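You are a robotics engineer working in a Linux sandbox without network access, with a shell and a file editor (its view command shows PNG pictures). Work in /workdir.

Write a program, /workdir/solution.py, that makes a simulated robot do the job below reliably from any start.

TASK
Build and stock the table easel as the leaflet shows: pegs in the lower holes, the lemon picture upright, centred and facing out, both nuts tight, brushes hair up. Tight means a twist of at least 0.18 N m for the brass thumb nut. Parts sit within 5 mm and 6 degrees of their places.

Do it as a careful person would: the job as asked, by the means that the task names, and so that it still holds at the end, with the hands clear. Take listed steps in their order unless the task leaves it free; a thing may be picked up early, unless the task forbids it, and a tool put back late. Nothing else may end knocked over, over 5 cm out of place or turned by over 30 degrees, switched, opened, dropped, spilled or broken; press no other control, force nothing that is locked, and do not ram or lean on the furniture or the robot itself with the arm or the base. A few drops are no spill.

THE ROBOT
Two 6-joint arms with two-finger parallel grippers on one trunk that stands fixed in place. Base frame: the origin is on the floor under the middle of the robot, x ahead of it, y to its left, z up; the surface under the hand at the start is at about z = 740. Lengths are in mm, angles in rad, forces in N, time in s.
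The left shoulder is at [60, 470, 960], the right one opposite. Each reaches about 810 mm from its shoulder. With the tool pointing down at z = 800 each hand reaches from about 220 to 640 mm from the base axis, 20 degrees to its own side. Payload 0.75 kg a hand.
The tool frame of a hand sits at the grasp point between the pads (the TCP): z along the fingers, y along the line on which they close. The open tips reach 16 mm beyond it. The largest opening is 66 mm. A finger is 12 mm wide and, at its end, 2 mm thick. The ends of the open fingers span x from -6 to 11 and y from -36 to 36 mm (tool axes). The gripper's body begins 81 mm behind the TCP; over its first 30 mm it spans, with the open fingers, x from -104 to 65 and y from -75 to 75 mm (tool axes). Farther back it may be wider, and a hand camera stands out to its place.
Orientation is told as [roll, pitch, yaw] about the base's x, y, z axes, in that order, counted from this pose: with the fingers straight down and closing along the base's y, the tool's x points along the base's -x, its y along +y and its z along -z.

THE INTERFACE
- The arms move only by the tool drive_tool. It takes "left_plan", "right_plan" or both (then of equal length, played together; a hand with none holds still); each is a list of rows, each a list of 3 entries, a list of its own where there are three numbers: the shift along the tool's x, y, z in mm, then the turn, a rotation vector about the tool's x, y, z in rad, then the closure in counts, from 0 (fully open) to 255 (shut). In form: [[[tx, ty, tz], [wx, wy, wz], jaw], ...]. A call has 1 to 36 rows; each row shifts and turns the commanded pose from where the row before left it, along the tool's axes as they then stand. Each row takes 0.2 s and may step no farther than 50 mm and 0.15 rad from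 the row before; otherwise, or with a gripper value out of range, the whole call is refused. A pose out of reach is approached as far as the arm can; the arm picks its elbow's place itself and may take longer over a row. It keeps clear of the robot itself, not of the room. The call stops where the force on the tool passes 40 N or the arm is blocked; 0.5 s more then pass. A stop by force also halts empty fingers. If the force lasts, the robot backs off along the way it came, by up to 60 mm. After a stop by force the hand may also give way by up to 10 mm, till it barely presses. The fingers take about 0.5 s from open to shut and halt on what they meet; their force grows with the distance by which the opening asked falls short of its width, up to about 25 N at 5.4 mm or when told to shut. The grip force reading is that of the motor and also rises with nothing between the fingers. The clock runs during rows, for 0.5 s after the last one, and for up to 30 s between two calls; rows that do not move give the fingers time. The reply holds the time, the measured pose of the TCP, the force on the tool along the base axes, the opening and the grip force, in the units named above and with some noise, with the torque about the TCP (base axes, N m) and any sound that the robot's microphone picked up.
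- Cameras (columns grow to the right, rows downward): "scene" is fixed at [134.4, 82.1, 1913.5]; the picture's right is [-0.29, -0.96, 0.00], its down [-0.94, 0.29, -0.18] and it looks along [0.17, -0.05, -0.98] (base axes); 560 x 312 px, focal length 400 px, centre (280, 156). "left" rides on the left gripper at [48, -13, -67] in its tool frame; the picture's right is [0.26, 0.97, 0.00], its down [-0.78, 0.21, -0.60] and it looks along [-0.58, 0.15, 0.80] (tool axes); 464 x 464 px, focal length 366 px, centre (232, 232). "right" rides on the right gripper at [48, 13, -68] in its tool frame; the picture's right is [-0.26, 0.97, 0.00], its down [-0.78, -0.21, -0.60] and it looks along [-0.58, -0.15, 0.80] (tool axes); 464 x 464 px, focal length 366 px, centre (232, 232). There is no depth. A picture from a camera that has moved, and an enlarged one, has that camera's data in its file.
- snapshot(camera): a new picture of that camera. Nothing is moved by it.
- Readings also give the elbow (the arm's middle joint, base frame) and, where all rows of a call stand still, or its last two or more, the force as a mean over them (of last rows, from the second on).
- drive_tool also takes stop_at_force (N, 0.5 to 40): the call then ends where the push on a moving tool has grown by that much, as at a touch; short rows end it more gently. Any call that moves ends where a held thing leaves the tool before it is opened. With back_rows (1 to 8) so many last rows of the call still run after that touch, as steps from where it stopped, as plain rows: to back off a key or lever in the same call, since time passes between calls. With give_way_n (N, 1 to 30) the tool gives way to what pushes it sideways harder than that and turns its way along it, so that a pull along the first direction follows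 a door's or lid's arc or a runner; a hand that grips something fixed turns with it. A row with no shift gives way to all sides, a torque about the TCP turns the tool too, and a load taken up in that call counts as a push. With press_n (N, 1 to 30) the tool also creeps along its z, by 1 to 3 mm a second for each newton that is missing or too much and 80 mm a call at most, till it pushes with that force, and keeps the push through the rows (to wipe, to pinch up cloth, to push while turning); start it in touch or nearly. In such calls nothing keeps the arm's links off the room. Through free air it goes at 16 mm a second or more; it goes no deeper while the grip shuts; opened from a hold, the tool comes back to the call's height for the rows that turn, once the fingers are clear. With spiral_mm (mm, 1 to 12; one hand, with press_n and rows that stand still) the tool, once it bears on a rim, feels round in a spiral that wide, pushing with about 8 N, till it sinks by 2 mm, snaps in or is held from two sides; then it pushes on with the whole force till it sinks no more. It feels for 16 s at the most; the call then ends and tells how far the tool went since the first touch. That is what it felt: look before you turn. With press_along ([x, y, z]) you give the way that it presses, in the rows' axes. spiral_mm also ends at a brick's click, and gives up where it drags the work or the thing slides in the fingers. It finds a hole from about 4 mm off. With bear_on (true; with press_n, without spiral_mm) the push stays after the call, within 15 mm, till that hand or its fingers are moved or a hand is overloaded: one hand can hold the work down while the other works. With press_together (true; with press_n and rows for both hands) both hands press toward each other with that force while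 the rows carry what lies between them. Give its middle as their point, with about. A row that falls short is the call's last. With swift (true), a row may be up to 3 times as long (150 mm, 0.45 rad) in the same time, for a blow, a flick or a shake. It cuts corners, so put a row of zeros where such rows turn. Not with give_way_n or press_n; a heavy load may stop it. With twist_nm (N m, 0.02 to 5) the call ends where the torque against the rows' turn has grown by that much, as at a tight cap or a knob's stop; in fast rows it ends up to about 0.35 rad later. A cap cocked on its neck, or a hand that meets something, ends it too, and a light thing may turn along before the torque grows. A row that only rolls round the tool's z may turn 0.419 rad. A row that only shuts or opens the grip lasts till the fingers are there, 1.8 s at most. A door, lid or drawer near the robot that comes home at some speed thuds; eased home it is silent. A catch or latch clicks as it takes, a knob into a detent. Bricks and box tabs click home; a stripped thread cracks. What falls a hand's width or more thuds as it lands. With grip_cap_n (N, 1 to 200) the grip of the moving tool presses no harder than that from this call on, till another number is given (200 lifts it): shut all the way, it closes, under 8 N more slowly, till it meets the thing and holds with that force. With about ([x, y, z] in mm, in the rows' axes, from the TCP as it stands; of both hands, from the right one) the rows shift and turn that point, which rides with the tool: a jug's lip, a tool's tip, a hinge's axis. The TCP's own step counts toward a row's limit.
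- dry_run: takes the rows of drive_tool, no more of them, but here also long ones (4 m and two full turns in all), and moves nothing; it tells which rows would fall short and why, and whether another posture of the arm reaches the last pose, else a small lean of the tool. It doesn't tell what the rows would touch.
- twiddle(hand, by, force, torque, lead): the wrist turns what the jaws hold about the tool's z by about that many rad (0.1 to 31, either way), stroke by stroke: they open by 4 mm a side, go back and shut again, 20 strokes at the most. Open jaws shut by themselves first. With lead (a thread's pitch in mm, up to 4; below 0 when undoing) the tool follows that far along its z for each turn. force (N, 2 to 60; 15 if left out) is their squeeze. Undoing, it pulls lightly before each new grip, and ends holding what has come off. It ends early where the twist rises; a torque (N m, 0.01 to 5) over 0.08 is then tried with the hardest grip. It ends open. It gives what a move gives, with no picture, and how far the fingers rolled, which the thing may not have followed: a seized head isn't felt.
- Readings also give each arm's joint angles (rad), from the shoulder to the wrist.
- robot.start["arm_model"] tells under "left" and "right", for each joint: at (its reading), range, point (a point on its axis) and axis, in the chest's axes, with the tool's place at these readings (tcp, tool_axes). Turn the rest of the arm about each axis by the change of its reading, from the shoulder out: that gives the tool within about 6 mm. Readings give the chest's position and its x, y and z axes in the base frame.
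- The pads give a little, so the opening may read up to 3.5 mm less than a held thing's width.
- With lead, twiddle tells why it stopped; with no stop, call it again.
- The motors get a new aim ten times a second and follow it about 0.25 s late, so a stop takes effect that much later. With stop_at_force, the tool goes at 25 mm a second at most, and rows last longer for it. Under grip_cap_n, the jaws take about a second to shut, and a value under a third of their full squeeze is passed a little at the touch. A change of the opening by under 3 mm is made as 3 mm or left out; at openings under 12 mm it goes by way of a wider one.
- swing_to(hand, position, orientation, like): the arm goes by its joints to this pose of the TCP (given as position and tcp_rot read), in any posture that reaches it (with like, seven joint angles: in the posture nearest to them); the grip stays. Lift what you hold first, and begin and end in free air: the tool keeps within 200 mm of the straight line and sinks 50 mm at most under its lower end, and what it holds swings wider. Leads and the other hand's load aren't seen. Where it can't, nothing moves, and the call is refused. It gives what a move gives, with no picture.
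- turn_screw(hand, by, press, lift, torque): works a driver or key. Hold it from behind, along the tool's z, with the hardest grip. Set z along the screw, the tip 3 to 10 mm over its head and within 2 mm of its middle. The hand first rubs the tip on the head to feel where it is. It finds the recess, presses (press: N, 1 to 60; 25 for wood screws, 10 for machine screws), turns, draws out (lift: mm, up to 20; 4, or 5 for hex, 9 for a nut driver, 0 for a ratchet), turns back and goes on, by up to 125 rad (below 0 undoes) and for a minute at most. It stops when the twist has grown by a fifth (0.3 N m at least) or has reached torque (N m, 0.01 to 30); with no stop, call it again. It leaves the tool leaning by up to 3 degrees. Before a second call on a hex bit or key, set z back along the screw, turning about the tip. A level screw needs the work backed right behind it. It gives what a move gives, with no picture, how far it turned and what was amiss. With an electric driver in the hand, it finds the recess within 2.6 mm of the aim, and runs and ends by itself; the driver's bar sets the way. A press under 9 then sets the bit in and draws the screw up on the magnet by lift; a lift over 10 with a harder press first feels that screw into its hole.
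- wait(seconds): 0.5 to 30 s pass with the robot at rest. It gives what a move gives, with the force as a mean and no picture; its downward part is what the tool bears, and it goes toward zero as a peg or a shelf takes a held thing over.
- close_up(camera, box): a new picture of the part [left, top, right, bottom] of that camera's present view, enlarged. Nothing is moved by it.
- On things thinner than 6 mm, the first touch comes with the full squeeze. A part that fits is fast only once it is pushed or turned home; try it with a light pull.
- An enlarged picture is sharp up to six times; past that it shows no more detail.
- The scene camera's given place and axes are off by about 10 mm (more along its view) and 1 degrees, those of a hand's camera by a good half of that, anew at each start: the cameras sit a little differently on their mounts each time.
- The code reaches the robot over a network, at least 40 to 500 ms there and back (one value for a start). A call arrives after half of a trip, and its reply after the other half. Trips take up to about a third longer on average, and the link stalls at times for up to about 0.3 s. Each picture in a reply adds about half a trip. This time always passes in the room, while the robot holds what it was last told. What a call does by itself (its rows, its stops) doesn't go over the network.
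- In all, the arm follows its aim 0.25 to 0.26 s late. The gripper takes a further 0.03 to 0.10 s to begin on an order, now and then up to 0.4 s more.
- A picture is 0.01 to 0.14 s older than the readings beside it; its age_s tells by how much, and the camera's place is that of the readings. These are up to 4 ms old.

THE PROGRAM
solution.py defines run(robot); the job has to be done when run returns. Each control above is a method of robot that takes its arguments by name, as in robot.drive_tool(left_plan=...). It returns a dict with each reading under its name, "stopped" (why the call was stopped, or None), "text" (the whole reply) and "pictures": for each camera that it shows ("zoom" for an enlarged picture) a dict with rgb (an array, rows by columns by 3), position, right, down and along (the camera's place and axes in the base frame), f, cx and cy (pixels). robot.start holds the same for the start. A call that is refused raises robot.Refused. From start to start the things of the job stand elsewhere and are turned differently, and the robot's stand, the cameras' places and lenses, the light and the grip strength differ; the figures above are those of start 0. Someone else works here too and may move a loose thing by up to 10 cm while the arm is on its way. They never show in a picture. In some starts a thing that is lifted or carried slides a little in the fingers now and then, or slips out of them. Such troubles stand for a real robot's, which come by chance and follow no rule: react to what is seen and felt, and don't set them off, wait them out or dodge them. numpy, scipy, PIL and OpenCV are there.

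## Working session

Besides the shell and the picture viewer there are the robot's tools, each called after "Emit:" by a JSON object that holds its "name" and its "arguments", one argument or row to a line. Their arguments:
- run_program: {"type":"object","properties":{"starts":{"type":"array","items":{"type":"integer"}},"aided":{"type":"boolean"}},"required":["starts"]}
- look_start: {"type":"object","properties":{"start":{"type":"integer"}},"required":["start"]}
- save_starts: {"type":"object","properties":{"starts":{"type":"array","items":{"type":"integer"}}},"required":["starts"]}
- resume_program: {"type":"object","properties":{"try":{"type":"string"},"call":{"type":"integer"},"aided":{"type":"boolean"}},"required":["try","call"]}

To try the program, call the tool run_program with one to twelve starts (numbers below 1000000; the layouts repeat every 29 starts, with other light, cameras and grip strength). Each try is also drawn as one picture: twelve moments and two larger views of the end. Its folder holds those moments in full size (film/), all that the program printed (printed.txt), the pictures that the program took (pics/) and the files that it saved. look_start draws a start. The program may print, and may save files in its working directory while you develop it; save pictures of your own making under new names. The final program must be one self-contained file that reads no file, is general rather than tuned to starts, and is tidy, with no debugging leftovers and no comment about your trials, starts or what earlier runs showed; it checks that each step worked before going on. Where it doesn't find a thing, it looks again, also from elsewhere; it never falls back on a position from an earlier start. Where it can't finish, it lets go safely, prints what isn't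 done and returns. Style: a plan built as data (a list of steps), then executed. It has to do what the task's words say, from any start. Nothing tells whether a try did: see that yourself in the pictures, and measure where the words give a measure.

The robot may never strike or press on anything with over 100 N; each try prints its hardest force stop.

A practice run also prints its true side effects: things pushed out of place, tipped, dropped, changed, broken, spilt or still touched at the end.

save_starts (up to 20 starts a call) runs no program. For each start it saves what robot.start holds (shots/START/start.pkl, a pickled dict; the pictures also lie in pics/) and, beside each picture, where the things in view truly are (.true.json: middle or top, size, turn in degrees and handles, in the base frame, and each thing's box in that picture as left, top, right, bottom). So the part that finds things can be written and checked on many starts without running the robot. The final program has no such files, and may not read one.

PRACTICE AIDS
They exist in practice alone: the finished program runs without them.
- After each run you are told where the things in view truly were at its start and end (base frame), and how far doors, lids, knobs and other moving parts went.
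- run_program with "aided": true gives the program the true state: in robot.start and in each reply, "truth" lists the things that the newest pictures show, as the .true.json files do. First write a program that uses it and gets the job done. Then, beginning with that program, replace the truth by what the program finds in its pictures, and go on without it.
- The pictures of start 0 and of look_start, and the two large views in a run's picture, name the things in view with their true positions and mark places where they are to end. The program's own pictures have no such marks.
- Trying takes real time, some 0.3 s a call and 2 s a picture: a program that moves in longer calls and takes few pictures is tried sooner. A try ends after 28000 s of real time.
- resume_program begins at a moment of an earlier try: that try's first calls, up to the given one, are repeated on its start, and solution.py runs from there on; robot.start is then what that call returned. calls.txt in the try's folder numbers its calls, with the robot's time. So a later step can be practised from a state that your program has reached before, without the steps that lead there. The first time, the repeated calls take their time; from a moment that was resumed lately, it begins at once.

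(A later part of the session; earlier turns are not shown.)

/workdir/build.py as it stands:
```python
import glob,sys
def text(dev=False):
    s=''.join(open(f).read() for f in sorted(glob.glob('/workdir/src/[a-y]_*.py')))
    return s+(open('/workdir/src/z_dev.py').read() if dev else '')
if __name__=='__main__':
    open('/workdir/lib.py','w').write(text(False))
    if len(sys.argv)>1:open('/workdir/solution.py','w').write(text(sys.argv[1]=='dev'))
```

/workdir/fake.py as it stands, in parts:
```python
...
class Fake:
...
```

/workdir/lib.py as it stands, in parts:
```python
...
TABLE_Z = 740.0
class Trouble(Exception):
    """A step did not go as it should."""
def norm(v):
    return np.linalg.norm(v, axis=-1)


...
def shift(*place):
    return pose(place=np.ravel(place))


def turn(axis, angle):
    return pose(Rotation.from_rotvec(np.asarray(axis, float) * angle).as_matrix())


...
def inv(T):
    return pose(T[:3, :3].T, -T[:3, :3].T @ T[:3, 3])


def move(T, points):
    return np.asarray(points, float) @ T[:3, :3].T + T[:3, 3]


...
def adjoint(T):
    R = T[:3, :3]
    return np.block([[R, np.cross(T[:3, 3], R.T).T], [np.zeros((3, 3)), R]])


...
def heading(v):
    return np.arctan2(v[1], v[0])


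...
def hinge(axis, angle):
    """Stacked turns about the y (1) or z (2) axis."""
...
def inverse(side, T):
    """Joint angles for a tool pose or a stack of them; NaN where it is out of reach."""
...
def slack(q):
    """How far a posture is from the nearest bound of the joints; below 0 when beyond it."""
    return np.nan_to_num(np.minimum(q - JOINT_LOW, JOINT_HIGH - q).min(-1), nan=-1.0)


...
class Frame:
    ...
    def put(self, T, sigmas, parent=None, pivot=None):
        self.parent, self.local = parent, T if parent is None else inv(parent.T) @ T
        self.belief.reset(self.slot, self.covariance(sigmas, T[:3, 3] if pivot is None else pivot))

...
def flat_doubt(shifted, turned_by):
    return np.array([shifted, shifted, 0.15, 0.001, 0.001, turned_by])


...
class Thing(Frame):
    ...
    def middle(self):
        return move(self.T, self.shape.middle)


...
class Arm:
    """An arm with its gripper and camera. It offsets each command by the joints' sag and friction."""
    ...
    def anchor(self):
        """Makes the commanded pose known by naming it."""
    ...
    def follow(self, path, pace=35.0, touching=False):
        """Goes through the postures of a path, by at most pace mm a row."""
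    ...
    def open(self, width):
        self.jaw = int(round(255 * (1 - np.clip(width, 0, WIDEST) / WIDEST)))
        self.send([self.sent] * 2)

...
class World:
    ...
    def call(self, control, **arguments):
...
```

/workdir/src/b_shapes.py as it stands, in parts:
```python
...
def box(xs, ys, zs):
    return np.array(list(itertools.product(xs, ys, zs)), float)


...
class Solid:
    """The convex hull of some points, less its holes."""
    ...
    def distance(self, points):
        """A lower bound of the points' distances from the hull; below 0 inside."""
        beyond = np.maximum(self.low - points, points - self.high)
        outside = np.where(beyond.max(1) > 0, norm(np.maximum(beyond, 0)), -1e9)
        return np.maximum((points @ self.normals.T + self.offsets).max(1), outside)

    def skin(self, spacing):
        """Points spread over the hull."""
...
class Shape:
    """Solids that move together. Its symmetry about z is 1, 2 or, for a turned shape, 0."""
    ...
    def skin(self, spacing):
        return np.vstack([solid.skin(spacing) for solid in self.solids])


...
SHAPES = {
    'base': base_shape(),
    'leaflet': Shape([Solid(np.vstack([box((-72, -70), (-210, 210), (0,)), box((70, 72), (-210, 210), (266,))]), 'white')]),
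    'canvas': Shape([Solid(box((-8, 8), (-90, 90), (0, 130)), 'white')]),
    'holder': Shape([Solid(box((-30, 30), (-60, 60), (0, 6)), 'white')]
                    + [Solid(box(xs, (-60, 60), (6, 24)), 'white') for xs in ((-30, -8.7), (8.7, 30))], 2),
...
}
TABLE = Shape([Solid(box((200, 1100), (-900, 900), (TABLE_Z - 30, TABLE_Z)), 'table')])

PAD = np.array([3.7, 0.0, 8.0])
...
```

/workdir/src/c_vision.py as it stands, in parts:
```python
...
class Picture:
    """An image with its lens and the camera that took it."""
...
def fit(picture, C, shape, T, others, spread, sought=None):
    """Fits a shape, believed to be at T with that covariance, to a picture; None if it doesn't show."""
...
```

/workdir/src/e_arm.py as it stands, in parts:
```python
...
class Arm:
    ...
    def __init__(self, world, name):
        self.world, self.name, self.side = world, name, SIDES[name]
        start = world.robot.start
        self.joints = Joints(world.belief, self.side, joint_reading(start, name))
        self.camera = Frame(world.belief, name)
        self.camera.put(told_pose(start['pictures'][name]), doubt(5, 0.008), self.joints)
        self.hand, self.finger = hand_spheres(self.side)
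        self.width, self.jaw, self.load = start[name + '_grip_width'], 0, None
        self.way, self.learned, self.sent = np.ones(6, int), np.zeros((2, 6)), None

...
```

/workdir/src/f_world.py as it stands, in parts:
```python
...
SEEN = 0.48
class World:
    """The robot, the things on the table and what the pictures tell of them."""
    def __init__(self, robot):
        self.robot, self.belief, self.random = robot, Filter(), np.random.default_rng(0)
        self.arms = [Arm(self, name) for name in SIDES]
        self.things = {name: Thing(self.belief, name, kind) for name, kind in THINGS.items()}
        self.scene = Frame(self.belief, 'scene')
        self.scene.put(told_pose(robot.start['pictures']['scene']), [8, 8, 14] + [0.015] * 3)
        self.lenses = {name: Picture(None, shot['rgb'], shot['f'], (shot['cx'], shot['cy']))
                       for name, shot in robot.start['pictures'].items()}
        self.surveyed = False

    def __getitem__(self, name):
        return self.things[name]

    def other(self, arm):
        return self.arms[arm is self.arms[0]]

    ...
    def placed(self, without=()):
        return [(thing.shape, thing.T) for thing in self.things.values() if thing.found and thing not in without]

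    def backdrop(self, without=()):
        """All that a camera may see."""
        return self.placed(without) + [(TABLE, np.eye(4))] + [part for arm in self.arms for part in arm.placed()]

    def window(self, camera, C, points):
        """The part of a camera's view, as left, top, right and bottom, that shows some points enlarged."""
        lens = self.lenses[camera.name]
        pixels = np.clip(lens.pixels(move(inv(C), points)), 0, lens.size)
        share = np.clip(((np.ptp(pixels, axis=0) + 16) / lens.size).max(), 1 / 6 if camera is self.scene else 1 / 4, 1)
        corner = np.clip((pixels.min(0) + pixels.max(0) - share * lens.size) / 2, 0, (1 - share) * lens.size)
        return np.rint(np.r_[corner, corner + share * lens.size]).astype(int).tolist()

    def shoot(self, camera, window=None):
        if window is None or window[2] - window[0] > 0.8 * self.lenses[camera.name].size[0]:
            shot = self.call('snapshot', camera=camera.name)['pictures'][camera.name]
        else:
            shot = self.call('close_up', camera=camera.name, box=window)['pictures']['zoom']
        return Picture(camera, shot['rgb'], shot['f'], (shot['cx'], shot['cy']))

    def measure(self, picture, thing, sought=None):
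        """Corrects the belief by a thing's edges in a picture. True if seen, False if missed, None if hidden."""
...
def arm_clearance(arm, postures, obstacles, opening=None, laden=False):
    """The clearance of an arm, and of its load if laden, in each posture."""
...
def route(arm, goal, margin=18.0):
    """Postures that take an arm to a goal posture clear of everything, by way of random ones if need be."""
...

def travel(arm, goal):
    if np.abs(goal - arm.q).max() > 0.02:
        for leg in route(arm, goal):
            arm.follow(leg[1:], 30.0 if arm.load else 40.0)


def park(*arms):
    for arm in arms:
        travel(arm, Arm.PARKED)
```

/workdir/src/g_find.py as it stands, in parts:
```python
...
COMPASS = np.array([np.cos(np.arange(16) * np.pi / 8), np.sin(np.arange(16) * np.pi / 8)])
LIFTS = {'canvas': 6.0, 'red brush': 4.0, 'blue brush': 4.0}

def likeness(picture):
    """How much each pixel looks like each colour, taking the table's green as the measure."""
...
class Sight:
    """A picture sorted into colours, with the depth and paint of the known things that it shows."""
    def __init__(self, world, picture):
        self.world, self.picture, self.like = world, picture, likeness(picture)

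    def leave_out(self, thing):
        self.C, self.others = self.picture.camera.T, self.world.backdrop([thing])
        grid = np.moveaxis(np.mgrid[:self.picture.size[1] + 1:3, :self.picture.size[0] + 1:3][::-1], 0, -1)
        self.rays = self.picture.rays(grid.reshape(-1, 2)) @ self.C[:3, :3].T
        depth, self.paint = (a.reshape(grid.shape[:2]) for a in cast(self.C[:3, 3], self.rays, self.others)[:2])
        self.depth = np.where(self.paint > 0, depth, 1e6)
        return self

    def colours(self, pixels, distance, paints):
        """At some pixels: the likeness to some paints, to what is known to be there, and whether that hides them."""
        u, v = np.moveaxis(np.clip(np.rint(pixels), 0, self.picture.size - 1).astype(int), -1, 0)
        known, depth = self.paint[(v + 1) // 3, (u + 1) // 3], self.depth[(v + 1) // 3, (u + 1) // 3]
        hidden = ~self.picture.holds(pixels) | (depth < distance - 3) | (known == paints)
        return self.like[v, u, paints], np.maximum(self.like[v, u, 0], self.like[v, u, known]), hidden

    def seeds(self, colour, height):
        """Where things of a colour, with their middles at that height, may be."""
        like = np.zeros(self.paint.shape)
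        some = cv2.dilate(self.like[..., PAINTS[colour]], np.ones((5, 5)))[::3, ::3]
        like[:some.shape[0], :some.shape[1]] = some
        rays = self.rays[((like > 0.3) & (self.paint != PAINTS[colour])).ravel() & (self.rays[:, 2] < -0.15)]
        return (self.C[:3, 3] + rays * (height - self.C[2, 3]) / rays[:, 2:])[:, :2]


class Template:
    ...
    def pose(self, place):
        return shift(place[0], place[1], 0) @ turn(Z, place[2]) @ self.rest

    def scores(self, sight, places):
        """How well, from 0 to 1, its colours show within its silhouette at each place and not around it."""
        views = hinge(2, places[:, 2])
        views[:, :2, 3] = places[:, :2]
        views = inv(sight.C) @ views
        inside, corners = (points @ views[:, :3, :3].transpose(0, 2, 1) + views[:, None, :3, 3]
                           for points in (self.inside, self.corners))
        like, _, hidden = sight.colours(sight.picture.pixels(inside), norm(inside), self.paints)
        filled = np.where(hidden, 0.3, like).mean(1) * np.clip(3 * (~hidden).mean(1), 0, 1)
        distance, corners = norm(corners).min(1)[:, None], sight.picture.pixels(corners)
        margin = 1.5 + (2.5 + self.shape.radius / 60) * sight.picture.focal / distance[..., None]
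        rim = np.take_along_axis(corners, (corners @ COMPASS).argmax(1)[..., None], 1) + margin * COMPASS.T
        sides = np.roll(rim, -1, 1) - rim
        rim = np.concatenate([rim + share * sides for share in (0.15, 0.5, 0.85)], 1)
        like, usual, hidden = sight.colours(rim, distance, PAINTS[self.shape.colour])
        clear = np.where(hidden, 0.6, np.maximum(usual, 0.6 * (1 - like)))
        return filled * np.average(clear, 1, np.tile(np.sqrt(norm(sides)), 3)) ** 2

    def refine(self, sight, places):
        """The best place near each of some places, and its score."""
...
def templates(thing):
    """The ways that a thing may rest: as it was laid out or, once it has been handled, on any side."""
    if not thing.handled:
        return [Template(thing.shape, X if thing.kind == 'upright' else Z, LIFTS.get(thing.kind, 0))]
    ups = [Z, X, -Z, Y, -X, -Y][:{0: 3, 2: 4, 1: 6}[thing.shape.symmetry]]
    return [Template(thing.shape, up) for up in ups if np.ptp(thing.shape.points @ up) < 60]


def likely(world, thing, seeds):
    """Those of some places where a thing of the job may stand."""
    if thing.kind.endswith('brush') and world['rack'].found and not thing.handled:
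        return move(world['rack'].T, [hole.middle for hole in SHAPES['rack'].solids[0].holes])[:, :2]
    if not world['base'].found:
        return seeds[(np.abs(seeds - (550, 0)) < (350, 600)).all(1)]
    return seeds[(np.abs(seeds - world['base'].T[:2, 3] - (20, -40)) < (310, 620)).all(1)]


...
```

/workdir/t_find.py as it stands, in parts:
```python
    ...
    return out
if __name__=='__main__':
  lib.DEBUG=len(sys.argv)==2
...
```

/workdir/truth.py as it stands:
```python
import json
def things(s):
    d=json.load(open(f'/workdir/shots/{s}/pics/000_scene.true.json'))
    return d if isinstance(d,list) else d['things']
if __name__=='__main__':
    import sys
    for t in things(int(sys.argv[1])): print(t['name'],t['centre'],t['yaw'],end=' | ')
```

```bash
cd /workdir; for n in 9 11 2; do OMP_NUM_THREADS=1 python3 t_find.py $n | grep -E "base|leaf|peg|ledge|canvas|clamp" | cut -c1-60 | awk '{printf "%s;", $0} END{print ""}' | sed 's/  */ /g'; done; python3 - <<'EOF'
from lib import *
from fake import *
ims=[cv2.resize(Fake(n).big,(840,468),interpolation=cv2.INTER_AREA) for n in (11,2)]
cv2.imwrite('v/a.png',np.hstack(ims)[...,::-1])
EOF
```

```text
 base 0.62 0.20/289 [514 206 765]; base 0.52 0.14/244 [515 207 765]; base 0.55 0.23/276 [518 259 765]; base 0.57 0.26/315 [508 272 765]; base 0.47 0.02/293 [474 94 765]; base 0.47 0.04/316 [488 103 765]; base 0.46 0.03/321 [437 371 765]; base 0.31 0.03/270 [437 371 765]; leaflet 0.31 0.03/479 [683 478 873]; leaflet 0.28 0.11/479 [618 520 873]; leaflet 0.28 0.05/479 [694 491 873]; leaflet 0.25 0.07/449 [676 416 873]; canvas 0.44 0.04/246 [453 -78 811]; canvas 0.45 0.04/231 [458 -76 811]; canvas 0.38 0.05/229 [603 -39 811]; canvas 0.39 0.04/239 [620 -52 811]; ledge 0.67 0.04/296 [416 427 750]; ledge 0.55 0.04/373 [420 424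 750]; ledge 0.56 0.03/293 [407 490 750]; ledge 0.54 0.08/361 [406 509 750]; ledge 0.53 0.05/419 [509 119 750]; ledge 0.48 0.01/271 [512 112 750]; ledge 0.42 0.14/263 [547 -17 750]; ledge 0.40 0.13/384 [546 -6 750]; clamp 0.44 0.18/271 [425 -99 750]; clamp 0.41 0.17/261 [ 425 -109 750]; clamp 0.42 0.13/189 [ 451 -103 750]; clamp 0.39 0.14/200 [ 450 -103 750]; clamp 0.32 0.25/276 [505 317 750]; clamp 0.28 0.04/239 [526 319 750]; clamp 0.25 0.20/264 [398 498 750]; clamp 0.21 0.09/261 [412 510 750]; peg 1 0.38 0.06/44 [389 -73 763]; peg 1 0.34 0.20/60 [345 509 763]; peg 1 0.27 0.18/55 [578 443 763]; peg 1 0.33 0.54/35 [296 87 763]; peg 2 0.38 0.10/41 [389 -73 763]; peg 2 0.31 0.16/58 [336 510 763]; peg 2 0.28 0.23/53 [478 498 763]; peg 2 0.34 0.07/43 [414 -70 763];9 ['base:MISSING', 'leaflet:MISSING', 'canvas:MISSING', 'hol;
 base 0.44 0.06/293 [469 370 765]; base 0.46 0.04/320 [467 374 765]; base 0.44 0.11/157 [579 49 765]; base 0.46 0.10/174 [568 26 765]; base 0.44 0.05/316 [517 250 765]; base 0.43 0.03/286 [497 239 765]; base 0.46 0.06/297 [477 316 765]; base 0.38 0.03/317 [471 312 765]; leaflet 0.28 0.07/458 [699 212 873]; leaflet 0.20 0.08/464 [630 212 873]; leaflet 0.25 0.10/461 [713 386 873]; leaflet 0.23 0.06/450 [737 212 873]; canvas 0.51 0.71/249 [ 732 -180 811]; ledge 0.67 0.34/231 [442 477 750]; ledge 0.69 0.87/414 [444 476 751]; clamp 0.45 0.30/267 [464 323 750]; clamp 0.43 0.21/225 [482 355 750]; clamp 0.41 0.11/137 [485 387 750]; clamp 0.36 0.07/129 [484 386 750]; clamp 0.42 0.06/253 [401 162 750]; clamp 0.41 0.03/260 [404 171 750]; clamp 0.40 0.15/240 [535 332 750]; clamp 0.38 0.14/249 [525 318 750]; peg 1 0.52 0.24/37 [357 432 763]; peg 1 0.48 0.25/34 [486 386 763]; peg 1 0.52 0.76/49 [ 393 -533 763]; peg 2 0.51 0.27/34 [479 376 763]; peg 2 0.52 0.22/41 [349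 426 763]; peg 2 0.42 0.15/41 [410 306 763]; peg 2 0.43 0.19/33 [529 327 763];11 ['base:MISSING', 'leaflet:MISSING', 'canvas:25mm,0deg', ';
 base 0.82 0.28/286 [504 99 765]; base 0.81 0.76/300 [504 103 765]; leaflet 0.44 0.03/480 [718 347 873]; leaflet 0.20 0.03/480 [ 468 -172 873]; leaflet 0.46 0.03/480 [707 344 873]; leaflet 0.18 0.01/424 [ 674 -110 873]; canvas 0.55 0.06/384 [ 448 -243 811]; canvas 0.55 0.71/404 [ 695 -139 811]; canvas 0.47 0.05/425 [ 663 -143 811]; ledge 0.93 0.36/371 [448 447 750]; ledge 0.90 0.84/281 [447 448 750]; clamp 0.89 0.88/269 [ 382 -132 750]; clamp 0.88 0.66/270 [ 382 -134 750]; peg 1 0.70 0.13/36 [506 30 763]; peg 1 0.71 0.06/34 [487 204 763]; peg 1 0.70 0.05/31 [488 221 763]; peg 1 0.71 0.07/35 [488 187 763]; peg 2 0.72 0.25/37 [508 31 763]; peg 2 0.73 0.11/36 [489 209 763]; peg 2 0.67 0.17/35 [491 59 763]; peg 2 0.58 0.14/35 [510 -43 763];2 ['leaflet:MISSING', 'peg 1:MISSING', 'peg 2:MISSING'] 35 6;
```

View /workdir/v/a.png

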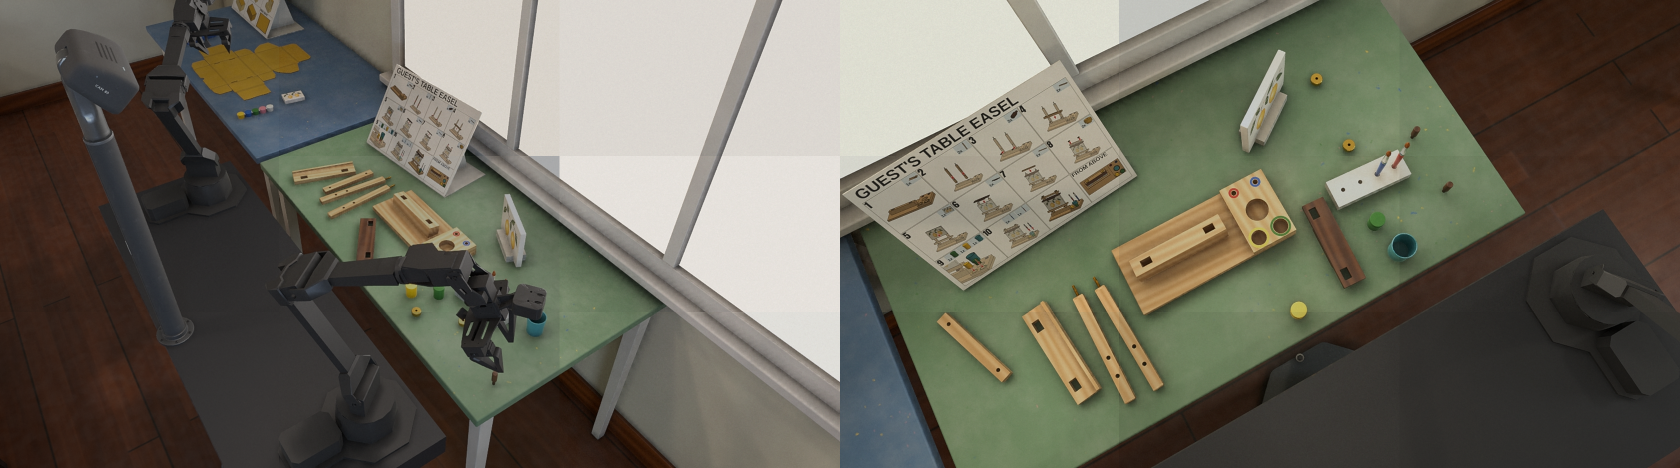

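```bash
cd /workdir; python3 - <<'EOF'
p='src/b_shapes.py';s=open(p).read()
s=s.replace("""TABLE = Shape([Solid(box((200, 1100), (-900, 900), (TABLE_Z - 30, TABLE_Z)), 'table')])\n""","")
s=s.replace("box((-72, -70), (-210, 210), (0,)), box((70, 72), (-210, 210), (266,))","box((-73, -71), (-210, 210), (0,)), box((71, 73), (-210, 210), (266,))")
open(p,'w').write(s)

p='src/f_world.py';s=open(p).read()
a=s.index("        self.scene = Frame");b=s.index("    def __getitem__")
s=s[:a]+'''        self.lenses = {name: Picture(None, shot['rgb'], shot['f'], (shot['cx'], shot['cy']))
                       for name, shot in robot.start['pictures'].items()}
        self.table, self.surveyed = np.array([(450.0, 0.0), (451.0, 1.0)]), False

'''+s[b:]
s=s.replace('''        return self.placed(without) + [(TABLE, np.eye(4))] + [part''','''        top = Shape([Solid(box(*self.table.T, (TABLE_Z - 30, TABLE_Z)), 'table')])
        return self.placed(without) + [(top, np.eye(4))] + [part''')
s=s.replace("1 / 6 if camera is self.scene else 1 / 4, 1)","1 / 4, 1)")
open(p,'w').write(s)

p='src/g_find.py';s=open(p).read()
s=s.replace('''        self.world, self.picture, self.like = world, picture, likeness(picture)

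''','''        self.world, self.picture, self.like = world, picture, likeness(picture)

    def widen_table(self):
        """Takes the green that shows into the table's known extent."""
        v, u = np.nonzero(cv2.erode(self.like[..., 0], np.ones((9, 9)))[::4, ::4] > 0.5)
        C = self.picture.camera.T
        rays = self.picture.rays(4.0 * np.c_[u, v]) @ C[:3, :3].T
        rays = rays[rays[:, 2] < -0.45]
        if len(rays) > 300:
            low, high = np.percentile(C[:2, 3] + rays[:, :2] * (TABLE_Z - C[2, 3]) / rays[:, 2:], (0.5, 99.5), axis=0)
            self.world.table = np.array([np.minimum(low, self.world.table[0]), np.maximum(high, self.world.table[1])])

''')
s=s.replace('''        return filled * np.average(clear, 1, np.tile(np.sqrt(norm(sides)), 3)) ** 2
''','''        worst = clear.reshape(len(places), 3, -1).mean(1).min(1)
        return filled * np.average(clear, 1, np.tile(np.sqrt(norm(sides)), 3)) * (0.4 + 0.6 * np.minimum(worst / 0.6, 1))
''')
s=s.replace('''    def seeds(self, colour, height):''','''    def shows(self, shape, T):
        """The shares of a placed shape that are in sight, and that are in sight and look like the bare table."""
        seen = move(inv(self.C) @ T, shape.middle + 0.9 * (shape.skin(shape.radius / 5) - shape.middle))
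        pixels = self.picture.pixels(seen)
        hidden = self.colours(pixels, norm(seen), -1)[2]
        return (~hidden).mean(), (~hidden * self.colours(pixels, norm(seen), 0)[0]).mean()

    def seeds(self, colour, height):''')
a=s.index("def likely(")
s=s[:a]+'''def vacant(world, thing, places):
    """Whether a thing may stand at each of some places: on the table and not within another thing."""
    points = np.c_[places[:, :2], np.full(len(places), TABLE_Z + 5)]
    free = ((places[:, :2] > world.table[0] - 15) & (places[:, :2] < world.table[1] + 15)).all(1)
    for shape, T in world.placed([thing]):
        if thing.kind not in LIFTS or shape not in (SHAPES['rack'], SHAPES['holder']):
            free &= np.min([solid.distance(move(inv(T), points)) for solid in shape.solids], 0) > 3
    return free


def narrow_doubt(shape, T):
    A = adjoint(inv(T) @ shift(move(T, shape.middle)))
    return A @ np.diag(np.square([4, 4, 2, 0.02, 0.02, 0.03])) @ A.T


def examine(sight, thing, template, place):
    """The merit and the pose of each way round in which a guess fits the picture's edges."""
    places = np.array([place, place + (0, 0, np.pi)][:1 if template.round else 2])
    if thing.kind in ('canvas', 'leaflet') and not thing.handled:
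        places = places[np.cos(places[:, 2]) > 0]
    for place, score in zip(*template.refine(sight, places)):
        T = template.pose(place)
        if score < 0.25 or sight.shows(thing.shape, T)[0] < (0.4 if thing.kind == 'leaflet' else 0.8):
            continue
        found = fit(sight.picture, sight.C, thing.shape, T, sight.others, narrow_doubt(thing.shape, T))
        if DEBUG and found and found.quality > .4: print('   ', thing.name, '%.2f' % score, '%.2f/%d' % (found.quality, found.count), np.round(move(T, thing.shape.middle)).astype(int))
        if found and found.quality > SEEN + 0.07 and found.count >= 30 and found.quality * score > 0.25:
            turned_by = Rotation.from_matrix((found.T @ inv(template.rest))[:3, :3]).as_euler('xyz')[2]
            yield found.quality * score ** 0.5, template, [*move(found.T, thing.shape.middle)[:2], turned_by]


def find(sight, thing):
    """Looks in a picture for a thing on the table, by its colours and then by its edges."""
    world, guesses = sight.world, []
    sight.leave_out(thing)
    for template in templates(thing):
        seeds = sight.seeds(thing.shape.colour, template.middle[2])
        guesses += template.guesses(sight, seeds[vacant(world, thing, seeds)])
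    verdicts = [verdict for score, template, place in sorted(guesses, key=lambda guess: -guess[0])[:4]
                if score > 0.2 and vacant(world, thing, place[None])[0]
                for verdict in examine(sight, thing, template, place)]
    if not verdicts:
        return False
    _, template, place = max(verdicts, key=lambda verdict: verdict[0])
    T, tilt = template.pose(place), 0.03 if thing.handled or thing.kind in LIFTS else 0.003
    thing.put(T, [40, 40, 2 if thing.handled else 0.2, tilt, tilt, 0.003 if template.round else 0.1],
              pivot=[*place[:2], TABLE_Z])
    if not world.measure(sight.picture, thing, narrow_doubt(thing.shape, T) / 4):
        thing.local = None
    elif thing.kind == 'canvas' and not thing.handled:
        world['holder'].put(shift(*thing.T[:2, 3], TABLE_Z) @ turn(Z, heading(thing.T[:, 0])), flat_doubt(2, 0.01), thing)
    return thing.found


def scan(world, camera):
    """Takes a picture, measures what is known, and looks for what has been moved or not yet been found."""
    picture = world.shoot(camera)
    sight = Sight(world, picture)
    sight.widen_table()
    seen = {thing: world.measure(picture, thing) for thing in world.things.values() if thing.found}
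    for thing in world.things.values():
        if thing.kind == 'holder' or thing.found and (thing.parent or seen.get(thing) is not False):
            continue
        if thing.found:
            in_sight, bare = sight.leave_out(thing).shows(thing.shape, thing.T)
            if DEBUG: print('  missed', thing.name, '%.2f %.2f %.2f' % (thing.quality, in_sight, bare))
            if in_sight < 0.5 or bare < 0.12:
                continue
        if find(sight, thing):
            seen[thing] = True
            if DEBUG: print('  found', thing.name)
        elif thing.found and bare > 0.5 * in_sight:
            thing.local = None
    return seen


def viewpoints(arm, point, distances, slants, count=1500):
    """Random postures from which an arm's camera looks at a point, so far off and so far from the vertical."""
    random = arm.world.random
    slant, bearing = random.uniform(*slants, count), random.uniform(-np.pi, np.pi, count)
    C = hinge(2, bearing) @ hinge(1, np.pi - slant) @ hinge(2, random.uniform(-np.pi, np.pi, count))
    C[:, :3, 3] = point - C[:, :3, 2] * random.uniform(*distances, (count, 1))
    postures = inverse(arm.side, C @ inv(arm.camera.local))
    return postures[slack(postures) > 0.12]


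def reach_any(arm, postures, margin=25.0):
    """Takes an arm to the first of some postures that is clear and can be got to."""
    obstacles, tries = arm.world.obstacles(arm), 0
    for q in postures[:60]:
        if tries < 3 and arm_clearance(arm, q[None], obstacles, laden=True)[0] >= margin:
            try:
                legs = route(arm, q)
            except Trouble:
                tries += 1
                continue
            drive(arm, legs)
            return True
    return False


def scan_from(arm, point, distances=(330, 430), slants=(0, 0.7)):
    postures = viewpoints(arm, np.r_[point[:2], TABLE_Z + 20], distances, slants)
    return scan(arm.world, arm.camera) if reach_any(arm, postures) else {}


def nearer_arm(world, point):
    arm = world.arms[int(point[1] < 0)]
    park(world.other(arm))
    return arm


def sweep(world, wanted, around):
    """Looks at the table from many places, outward from a point, until the wanted things are found."""
    for spacing in (190, 150, 120):
        spots = np.array([(x, y) for x in np.arange(330, 780, spacing) for y in np.arange(-700, 800, spacing)], float)
        spots = np.vstack([around[:2], spots + world.random.uniform(-25, 25, spots.shape)])
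        for spot in spots[np.argsort(norm(spots - around[:2]))]:
            if all(thing.found for thing in wanted):
                return
            if not world['base'].found or ((spot > world.table[0] + 30) & (spot < world.table[1] - 30)).all():
                scan_from(nearer_arm(world, spot), spot)
    missing = [thing.name for thing in wanted if not thing.found]
    if missing:
        raise Trouble('not found: ' + ', '.join(missing))


def survey(world):
    """Finds the base, learns each arm's errors from views of it, and finds everything else."""
    base = world['base']
    for arm in world.arms:
        arm.anchor()
    sweep(world, [base], np.array([500.0, 60.0]))
    for arm in world.arms:
        park(world.other(arm))
        views = 0
        for _ in range(16):
            if views < 7:
                views += bool(scan_from(arm, base.middle + (0, 50 * arm.side, 0), (300, 420), (0, 0.95)).get(base))
        if views < 4:
            raise Trouble(f'the {arm.name} camera does not see the base')
    sweep(world, list(world.things.values()), base.middle)
    world.surveyed = True
DEBUG = False
'''
open(p,'w').write(s)
p='src/f_world.py';s=open(p).read()
s=s.replace('''def travel(arm, goal):
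    if np.abs(goal - arm.q).max() > 0.02:
        for leg in route(arm, goal):
            arm.follow(leg[1:], 30.0 if arm.load else 40.0)
''','''def drive(arm, legs):
    for leg in legs:
        arm.follow(leg[1:], 30.0 if arm.load else 40.0)


def travel(arm, goal):
    if np.abs(goal - arm.q).max() > 0.02:
        drive(arm, route(arm, goal))
''').replace("        travel(arm, Arm.PARKED)","        if np.abs(Arm.PARKED - arm.q).max() > 0.15:\n            travel(arm, Arm.PARKED)")
open(p,'w').write(s)
EOF
cat > src/z_dev.py <<'EOF'


import pickle,time
KIND={'easel base':'base','easel upright':'upright','ledge peg':'peg','canvas ledge':'ledge','small lemon canvas':'canvas','canvas clamp':'clamp','easel head rail':'rail','teal water cup':'cup','little yellow pot':'yellow pot','little green pot':'green pot','short red brush':'red brush','short blue brush':'blue brush','brass thumb nut':'nut','peg holder':'rack','canvas holder':'holder','leaflet':'leaflet'}
np.set_printoptions(precision=1,suppress=True,linewidth=200)
def run(robot):
    global DEBUG
    DEBUG=True
    w=World(robot);t=time.time();n=[0];shoot=w.shoot
    def sh(*a):
        n[0]+=1;print('pic',n[0],a[0].name);return shoot(*a)
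    w.shoot=sh
    try:survey(w)
    except Trouble as e:print('TROUBLE',e)
    print(n,round(time.time()-t),w.table.ravel(),[np.degrees(a.joints.errors[0]) for a in w.arms])
    print(' | '.join(f'{t.name} {t.middle} {np.degrees(heading(t.T[:,2 if t.kind=="upright" else 0]))-90:.0f}' for t in w.things.values() if t.found))
EOF
python3 build.py dev
```

```text
(no output)
```

Emit:
{"name": "run_program", "arguments": {
  "starts": [3]
}}

```text
start 3: the program ran to its end; ended at 790 s after 203 calls; force stops 0; side effects: none; picture: runs/014_start3/film.png
truly, at the start (base frame, mm): easel upright middle [420.0, 325.0, 747.0], turned -92.0 degrees; ledge peg middle [475.0, -390.0, 763.0], turned -39.0 degrees; easel upright middle [452.0, 371.0, 747.0], turned -89.0 degrees; ledge peg middle [376.0, 67.0, 763.0], turned -140.0 degrees; canvas ledge middle [464.0, 555.0, 750.0], turned -173.0 degrees; small lemon canvas middle [703.0, -208.0, 811.0], turned -87.0 degrees; canvas clamp middle [406.0, -127.0, 750.0], turned 1.0 degrees; easel head rail middle [461.0, 462.0, 747.0], turned -168.0 degrees; teal water cup middle [318.0, -356.0, 768.0], turned 56.0 degrees; little yellow pot middle [393.0, -63.0, 760.0], turned 85.0 degrees; little green pot middle [315.0, 167.0, 760.0], turned 75.0 degrees; short red brush middle [492.0, -329.0, 819.0], turned -86.0 degrees; short blue brush middle [489.0, -289.0, 819.0], turned -86.0 degrees; brass thumb nut middle [575.0, -387.0, 748.0], turned 165.0 degrees; brass thumb nut middle [347.0, -250.0, 748.0], turned -168.0 degrees; easel base middle [514.0, 100.0, 767.0], turned -90.0 degrees
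truly, at the end (base frame, mm): easel upright middle [420.0, 325.0, 747.0], turned -92.0 degrees; ledge peg middle [475.0, -390.0, 763.0], turned -39.0 degrees; easel upright middle [452.0, 371.0, 747.0], turned -89.0 degrees; ledge peg middle [376.0, 67.0, 763.0], turned -140.0 degrees; canvas ledge middle [464.0, 555.0, 750.0], turned -173.0 degrees; small lemon canvas middle [703.0, -208.0, 811.0], turned -87.0 degrees; canvas clamp middle [406.0, -127.0, 750.0], turned 1.0 degrees; easel head rail middle [461.0, 462.0, 747.0], turned -168.0 degrees; teal water cup middle [318.0, -356.0, 768.0], turned 56.0 degrees; little yellow pot middle [393.0, -63.0, 760.0], turned 85.0 degrees; little green pot middle [315.0, 167.0, 760.0], turned 75.0 degrees; short red brush middle [492.0, -329.0, 819.0], turned -86.0 degrees; short blue brush middle [489.0, -289.0, 819.0], turned -86.0 degrees; brass thumb nut middle [575.0, -387.0, 748.0], turned 165.0 degrees; brass thumb nut middle [347.0, -250.0, 748.0], turned -168.0 degrees; leaflet middle [765.0, 367.0, 873.0], turned -85.0 degrees
found red brush
    blue brush 0.60 0.77/129 [ 499 -301  819]
  found blue brush
    nut 2 0.50 0.63/49 [ 577 -405  748]
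  found nut 2
    peg 2 0.34 0.72/61 [ 484 -404  763]
pic 14 right
  missed rail 0.26 0.68 0.01
    peg 2 0.87 0.69/36 [ 481 -399  763]
  found peg 2
pic 15 right
    canvas 0.44 0.82/460 [ 707 -224  811]
  found canvas
  missed rail 0.47 0.08 0.00
pic 16 left
    leaflet 0.44 0.44/253 [741 471 873]
pic 17 left
pic 18 right
  missed nut 2 0.36 1.00 0.00
pic 19 left
pic 20 left
pic 21 right
pic 22 right
  missed nut 1 0.34 0.84 0.01
pic 23 right
pic 24 right
pic 25 right
pic 26 left
    base 0.64 0.84/302 [514 104 765]
  found base
  missed canvas 0.00 0.19 0.00
  missed rail 0.08 0.12 0.00
pic 27 left
  missed upright 2 0.32 0.23 0.00
  missed peg 1 0.46 1.00 0.11
pic 28 left
  missed upright 2 0.45 0.73 0.01
pic 29 left
pic 30 left
  missed peg 1 0.38 1.00 0.07
pic 31 left
  missed peg 1 0.43 1.00 0.08
pic 32 left
    leaflet 0.27 0.43/180 [676 241 873]
  missed peg 1 0.48 1.00 0.07
pic 33 left
pic 34 right
pic 35 right
pic 36 right
pic 37 right
pic 38 right
pic 39 right
pic 40 right
pic 41 left
pic 42 left
pic 43 left
pic 44 left
  missed nut 2 0.45 0.54 0.09
pic 45 left
pic 46 right
  missed nut 1 0.46 1.00 0.00
pic 47 left
  missed peg 1 0.45 0.64 0.11
pic 48 left
pic 49 right
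pic 50 right
pic 51 left
pic 52 left
pic 53 left
pic 54 right
pic 55 right
pic 56 right
pic 57 left
pic 58 left
pic 59 left
pic 60 right
pic 61 left
  missed nut 2 0.29 1.00 0.05
  missed peg 1 0.35 0.31 0.02
pic 62 left
pic 63 left
pic 64 left
pic 65 left
pic 66 right
pic 67 left
pic 68 right
pic 69 left
pic 70 left
pic 71 left
    leaflet 0.47 1.00/297 [731 360 873]
  found leaflet
[71] 728 [ 240.9 -535.6  910.3  731.3] [array([-0.7, -0.1,  0.3, -0.1,  0.3, -2.9]), array([ 0.2,  0.1, -0. ,  1.3, -2.3, -1.8])]
base [515.3 105.6 767.6] -89 | leaflet [739.9 374.8 873.1] -84 | canvas [ 707.9 -200.8  810.7] -86 | holder [ 707.9 -201.1  751.5] -86 | rack [ 493.6 -265.   751.6] -86 | ledge [459.9 560.1 750.4] -173 | upright 1 [449.9 376.3 746.7] -88 | upright 2 [392.7 331.  746.8] 88 | rail [578.4  24.4 747. ] -269 | clamp [ 410.1 -123.5  749.3] 2 | cup [ 324.6 -353.5  768.2] -255 | yellow pot [396.  -59.1 759.7] -193 | green pot [315.1 171.3 759.6] -260 | red brush [ 498.1 -324.8  819.4] 5 | blue brush [ 495.2 -284.8  819.3] 17 | nut 1 [ 351.9 -247.1  747.3] -86 | nut 2 [ 582.4 -382.8  747.8] -46 | peg 1 [377.7  71.4 762.4] -155 | peg 2 [ 482.3 -386.   763.2] -154
```

```bash
cd /workdir; ls runs/014_start3/pics | head -8; head -c 600 runs/014_start3/calls.txt; head -70 runs/014_start3/printed.txt | tr '\n' ';' | sed 's/  */ /g'; cat > mont.py <<'EOF'
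import sys,glob,cv2,numpy as np
def mont(files,cols=6,size=260,out='/workdir/v/a.png'):
    ims=[]
    for f in files:
        im=cv2.imread(f) if isinstance(f,str) else np.ascontiguousarray(f[...,::-1])
        im=cv2.resize(im,(size,size*im.shape[0]//im.shape[1]),interpolation=cv2.INTER_AREA)
        if isinstance(f,str):cv2.putText(im,f.split('/')[-1][:-4],(3,14),0,.45,(0,255,255),1)
        ims.append(im)
    h=max(i.shape[0] for i in ims);ims=[np.pad(i,((0,h-i.shape[0]),(0,0),(0,0))) for i in ims]
    ims+=[ims[0]*0]*(-len(ims)%cols)
    cv2.imwrite(out,np.vstack([np.hstack(ims[i:i+cols]) for i in range(0,len(ims),cols)]))
if __name__=='__main__':
    fs=[f for f in sorted(glob.glob(f'/workdir/runs/{sys.argv[1]}*/pics/*.png')) if '/000_' not in f]
    mont(eval('fs['+sys.argv[2]+']') if ':' in sys.argv[2] else [fs[int(k)] for k in sys.argv[2].split(',')],*map(int,sys.argv[3:]))
EOF
python3 mont.py 014 0:18
```

```text
000_left.json
000_left.png
000_right.json
000_right.png
000_scene.json
000_scene.png
006_left.json
006_left.png
1 0.8 s swing_to
2 1.6 s swing_to
3 6.9 s drive_tool
4 10.1 s drive_tool
5 10.1 s snapshot
6 21.1 s drive_tool
7 21.1 s snapshot
8 35.0 s drive_tool
9 35.0 s snapshot
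10 48.6 s drive_tool
11 54.8 s drive_tool
12 54.9 s snapshot
13 66.6 s drive_tool
14 74.4 s drive_tool
15 76.1 s drive_tool
16 76.2 s snapshot
17 88.7 s drive_tool
18 90.7 s drive_tool
19 90.7 s snapshot
20 100.2 s drive_tool
21 100.3 s snapshot
22 109.7 s drive_tool
23 117.4 s drive_tool
24 119.4 s drive_tool
25 119.4 s snapshot
26 132.3 s drive_tool
27 134.3 s drive_tool
28 142.1 s drive_tool
29 144.0 s drive_tool
30 144.1 s snpic 1 left; canvas 0.48 0.57/181 [ 699 -164 811]; peg 1 0.67 0.76/48 [381 63 763]; found peg 1;pic 2 left;pic 3 left; clamp 0.48 0.48/267 [ 411 -151 750]; clamp 0.45 0.45/261 [ 410 -152 750]; yellow pot 0.45 0.68/78 [396 -80 760]; found yellow pot; green pot 0.90 0.97/74 [309 165 760]; found green pot;pic 4 right; ledge 0.55 0.46/300 [ 430 -132 750]; blue brush 0.27 0.74/37 [ 504 -308 819]; nut 1 0.88 0.62/91 [ 358 -260 748]; found nut 1;pic 5 left;pic 6 left; leaflet 0.41 0.48/187 [738 374 873]; rail 0.55 0.42/236 [486 338 747];pic 7 left; upright 2 0.55 0.61/270 [313 338 747]; found upright 2;pic 8 right; ledge 0.63 0.50/202 [ 423 -133 750]; ledge 0.61 0.52/292 [ 415 -130 750]; clamp 0.87 0.68/190 [ 425 -131 750]; clamp 0.87 0.94/181 [ 424 -129 750]; found clamp; missed peg 1 0.14 1.00 0.14;pic 9 left; missed upright 2 0.23 0.00 0.00; peg 2 0.26 0.46/31 [533 -40 763];pic 10 right; rail 0.47 0.56/236 [586 9 747]; rail 0.46 0.55/239 [586 10 747]; rail 0.47 0.57/235 [585 8 747]; found rail;pic 11 left; upright 1 0.90 0.50/421 [446 379 747]; upright 1 0.83 0.75/420 [460 380 747]; found upright 1; missed upright 2 0.48 0.73 0.19; upright 2 0.90 0.69/425 [405 331 747]; upright 2 0.81 0.70/421 [426 332 747]; found upright 2; missed rail 0.18 1.00 0.00; missed clamp 0.44 0.40 0.01;pic 12 left; ledge 0.93 0.53/220 [464 566 750]; ledge 0.93 0.89/215 [463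 565 750]; found ledge;pic 13 right; rack 0.62 0.90/355 [ 506 -285 752]; rack 0.61 0.91/347 [ 501 -287 752]; found rack; missed clamp 0.44 0.72 0.02; cup 0.91 0.63/206 [ 325 -362 768]; found cup; red brush 0.59 0.71/143 [ 504 -344 819]; red brush 0.45 0.42/165 [ 476 -329 819]; found red brush; blue brush 0.60 0.77/129 [ 499 -301 819]; found blue brush; nut 2 0.50 0.63/49 [ 577 -405 748]; found nut 2; peg 2 0.34 0.72/61 [ 484 -404 763];pic 14 right; missed rail 0.26 0.68 0.01;
```

View /workdir/v/a.png

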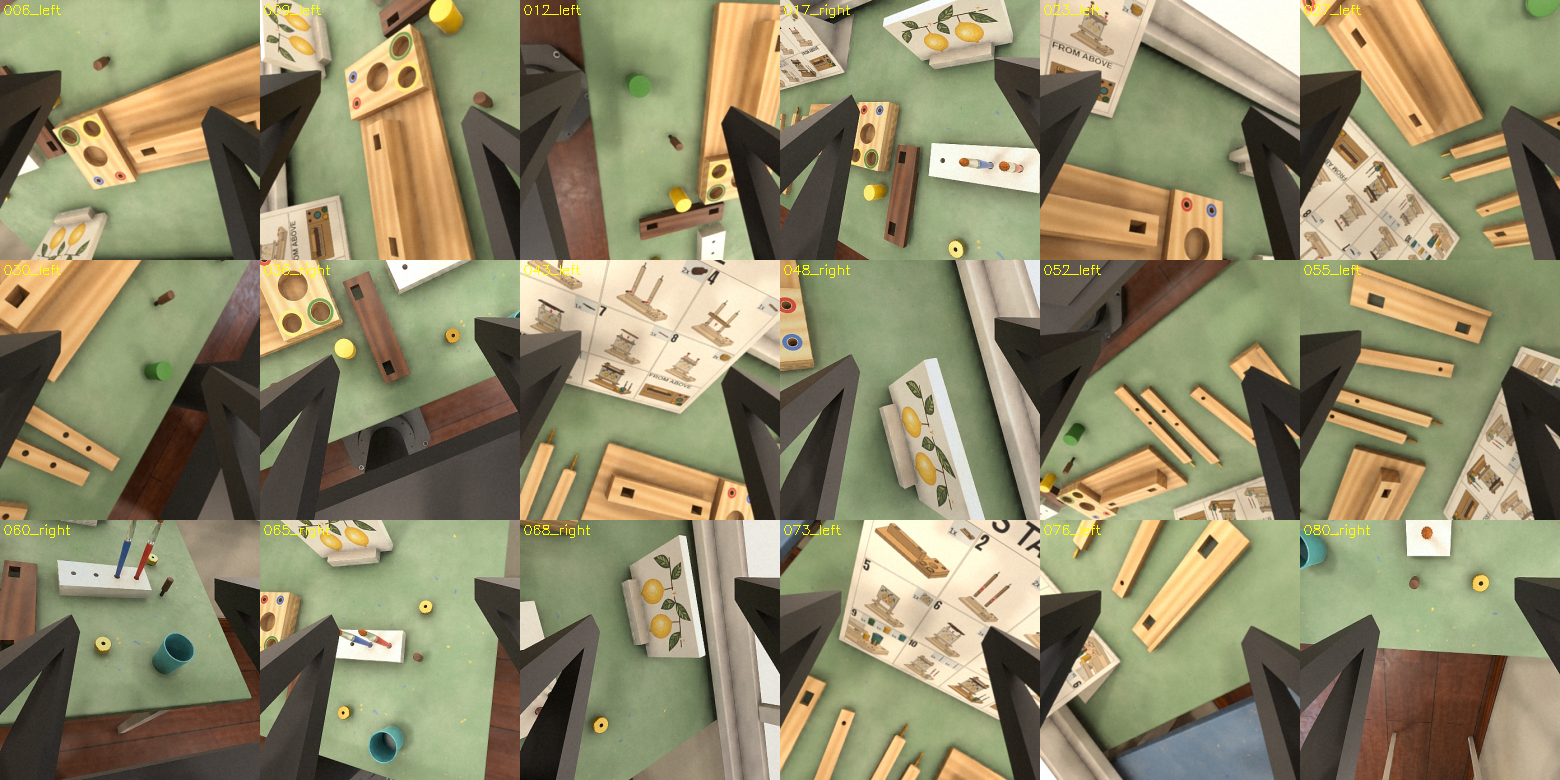

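```bash
cd /workdir; python3 - <<'EOF'
p='src/g_find.py';s=open(p).read()
s=s.replace("""LIFTS = {""","""LEAST_IN_SIGHT = {'base': 0.5, 'leaflet': 0.3, 'canvas': 0.6, 'rack': 0.6}
LIFTS = {""")
s=s.replace("(0.4 if thing.kind == 'leaflet' else 0.8)","LEAST_IN_SIGHT.get(thing.kind, 0.8)")
s=s.replace("""def narrow_doubt(shape, T):
    A = adjoint(inv(T) @ shift(move(T, shape.middle)))
    return A @ np.diag(np.square([4, 4, 2, 0.02, 0.02, 0.03])) @ A.T
""","""def narrow_doubt(shape, T):
    A = adjoint(inv(T) @ shift(move(T, shape.middle)))
    return A @ np.diag(np.square([4, 4, 3, 0.02, 0.02, 0.02])) @ A.T * max(1, shape.radius / 130) ** 2
""")
s=s.replace("""        if found and found.quality > SEEN + 0.07 and found.count >= 30 and found.quality * score > 0.25:
            turned_by = Rotation.from_matrix((found.T @ inv(template.rest))[:3, :3]).as_euler('xyz')[2]
            yield found.quality * score ** 0.5, template, [*move(found.T, thing.shape.middle)[:2], turned_by]
""","""        if found and found.count >= 30 and found.quality * score > 0.25:
            turned_by = Rotation.from_matrix((found.T @ inv(template.rest))[:3, :3]).as_euler('xyz')[2]
            ways.append((found.quality, score, template, [*move(found.T, thing.shape.middle)[:2], turned_by]))
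    ways.sort(key=lambda way: -way[0])
    undecided = len(ways) > 1 and thing.kind not in ('rail', 'rack') and ways[0][0] < ways[1][0] + 0.08
    least = 0.7 if thing.kind in ('ledge', 'upright', 'rail', 'clamp') else SEEN + 0.07
    return [way for way in ways[:1] if way[0] > least and not undecided]
""")
s=s.replace('''    """The merit and the pose of each way round in which a guess fits the picture's edges."""
    places = np''','''    """The way round, if there is a clear one, in which a guess fits the picture's edges."""
    ways, places = [], np''')
s=s.replace("_, template, place = max(verdicts, key=lambda verdict: verdict[0])","*_, template, place = max(verdicts, key=lambda verdict: verdict[0] * verdict[1] ** 0.5)")
s=s.replace('''def scan(world, camera):
    """Takes a picture, measures what is known, and looks for what has been moved or not yet been found."""
    picture = world.shoot(camera)''','''def scan(arm):
    """Takes a picture, measures what is known, and looks for what has been moved or not yet been found."""
    world, picture = arm.world, arm.world.shoot(arm.camera)''')
s=s.replace('''    for thing in world.things.values():
        if thing.kind == 'holder' or''','''    arm.views += bool(seen.get(world['base']))
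    for thing in world.things.values() if arm.views >= 3 else [world['base']]:
        if thing.kind == 'holder' or''')
s=s.replace("scan(arm.world, arm.camera)","scan(arm)").replace("distances=(330, 430), slants=(0, 0.7)","distances=(380, 520), slants=(0, 0.8)")
s=s.replace('''        views = 0
        for _ in range(16):
            if views < 7:
                views += bool(scan_from(arm, base.middle + (0, 50 * arm.side, 0), (300, 420), (0, 0.95)).get(base))
        if views < 4:''','''        for _ in range(14):
            if arm.views < 6:
                scan_from(arm, base.middle + (0, 20 * arm.side * arm.views, 0), (330, 480), (0, 1))
        if arm.views < 4:''')
s=s.replace('''    sweep(world, list(world.things.values()), base.middle)
''','''    for arm in world.arms[::-1]:
        for spot in ((-80, 380), (120, 380), (-120, 150)):
            if not all(thing.found for thing in world.things.values()):
                park(world.other(arm))
                scan_from(arm, base.T[:2, 3] + np.multiply(spot, (1, arm.side)))
    sweep(world, list(world.things.values()), base.middle)
''')
open(p,'w').write(s)
p='src/e_arm.py';s=open(p).read()
s=s.replace("self.way, self.learned, self.sent = np.ones(6, int), np.zeros((2, 6)), None","self.way, self.learned, self.sent, self.views = np.ones(6, int), np.zeros((2, 6)), None, 0")
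open(p,'w').write(s)
p='src/z_dev.py';s=open(p).read()
s=s.replace("    w.shoot=sh\n","""    w.shoot=sh;call=w.call;spent={}
    def cl(c,**k):
        t0=time.time();r=call(c,**k);e=spent.setdefault(c,[0,0,0]);e[0]+=1;e[1]+=time.time()-t0;e[2]+=len(k.get('left_plan',k.get('right_plan',[])));return r
    w.call=cl
""").replace("    print(n,round","    print(spent,time.process_time())\n    print(n,round").replace("print('pic',n[0],a[0].name)","print('pic',n[0],a[0].name)")
s=s.replace("    global DEBUG\n","    global DEBUG,print\n    import builtins;log=open('log.txt','w')\n    print=lambda *a:builtins.print(*a,file=log,flush=True)\n").replace("    print(spent","    print=builtins.print\n    print(spent")
open(p,'w').write(s)
EOF
python3 build.py dev
```

```text
(no output)
```

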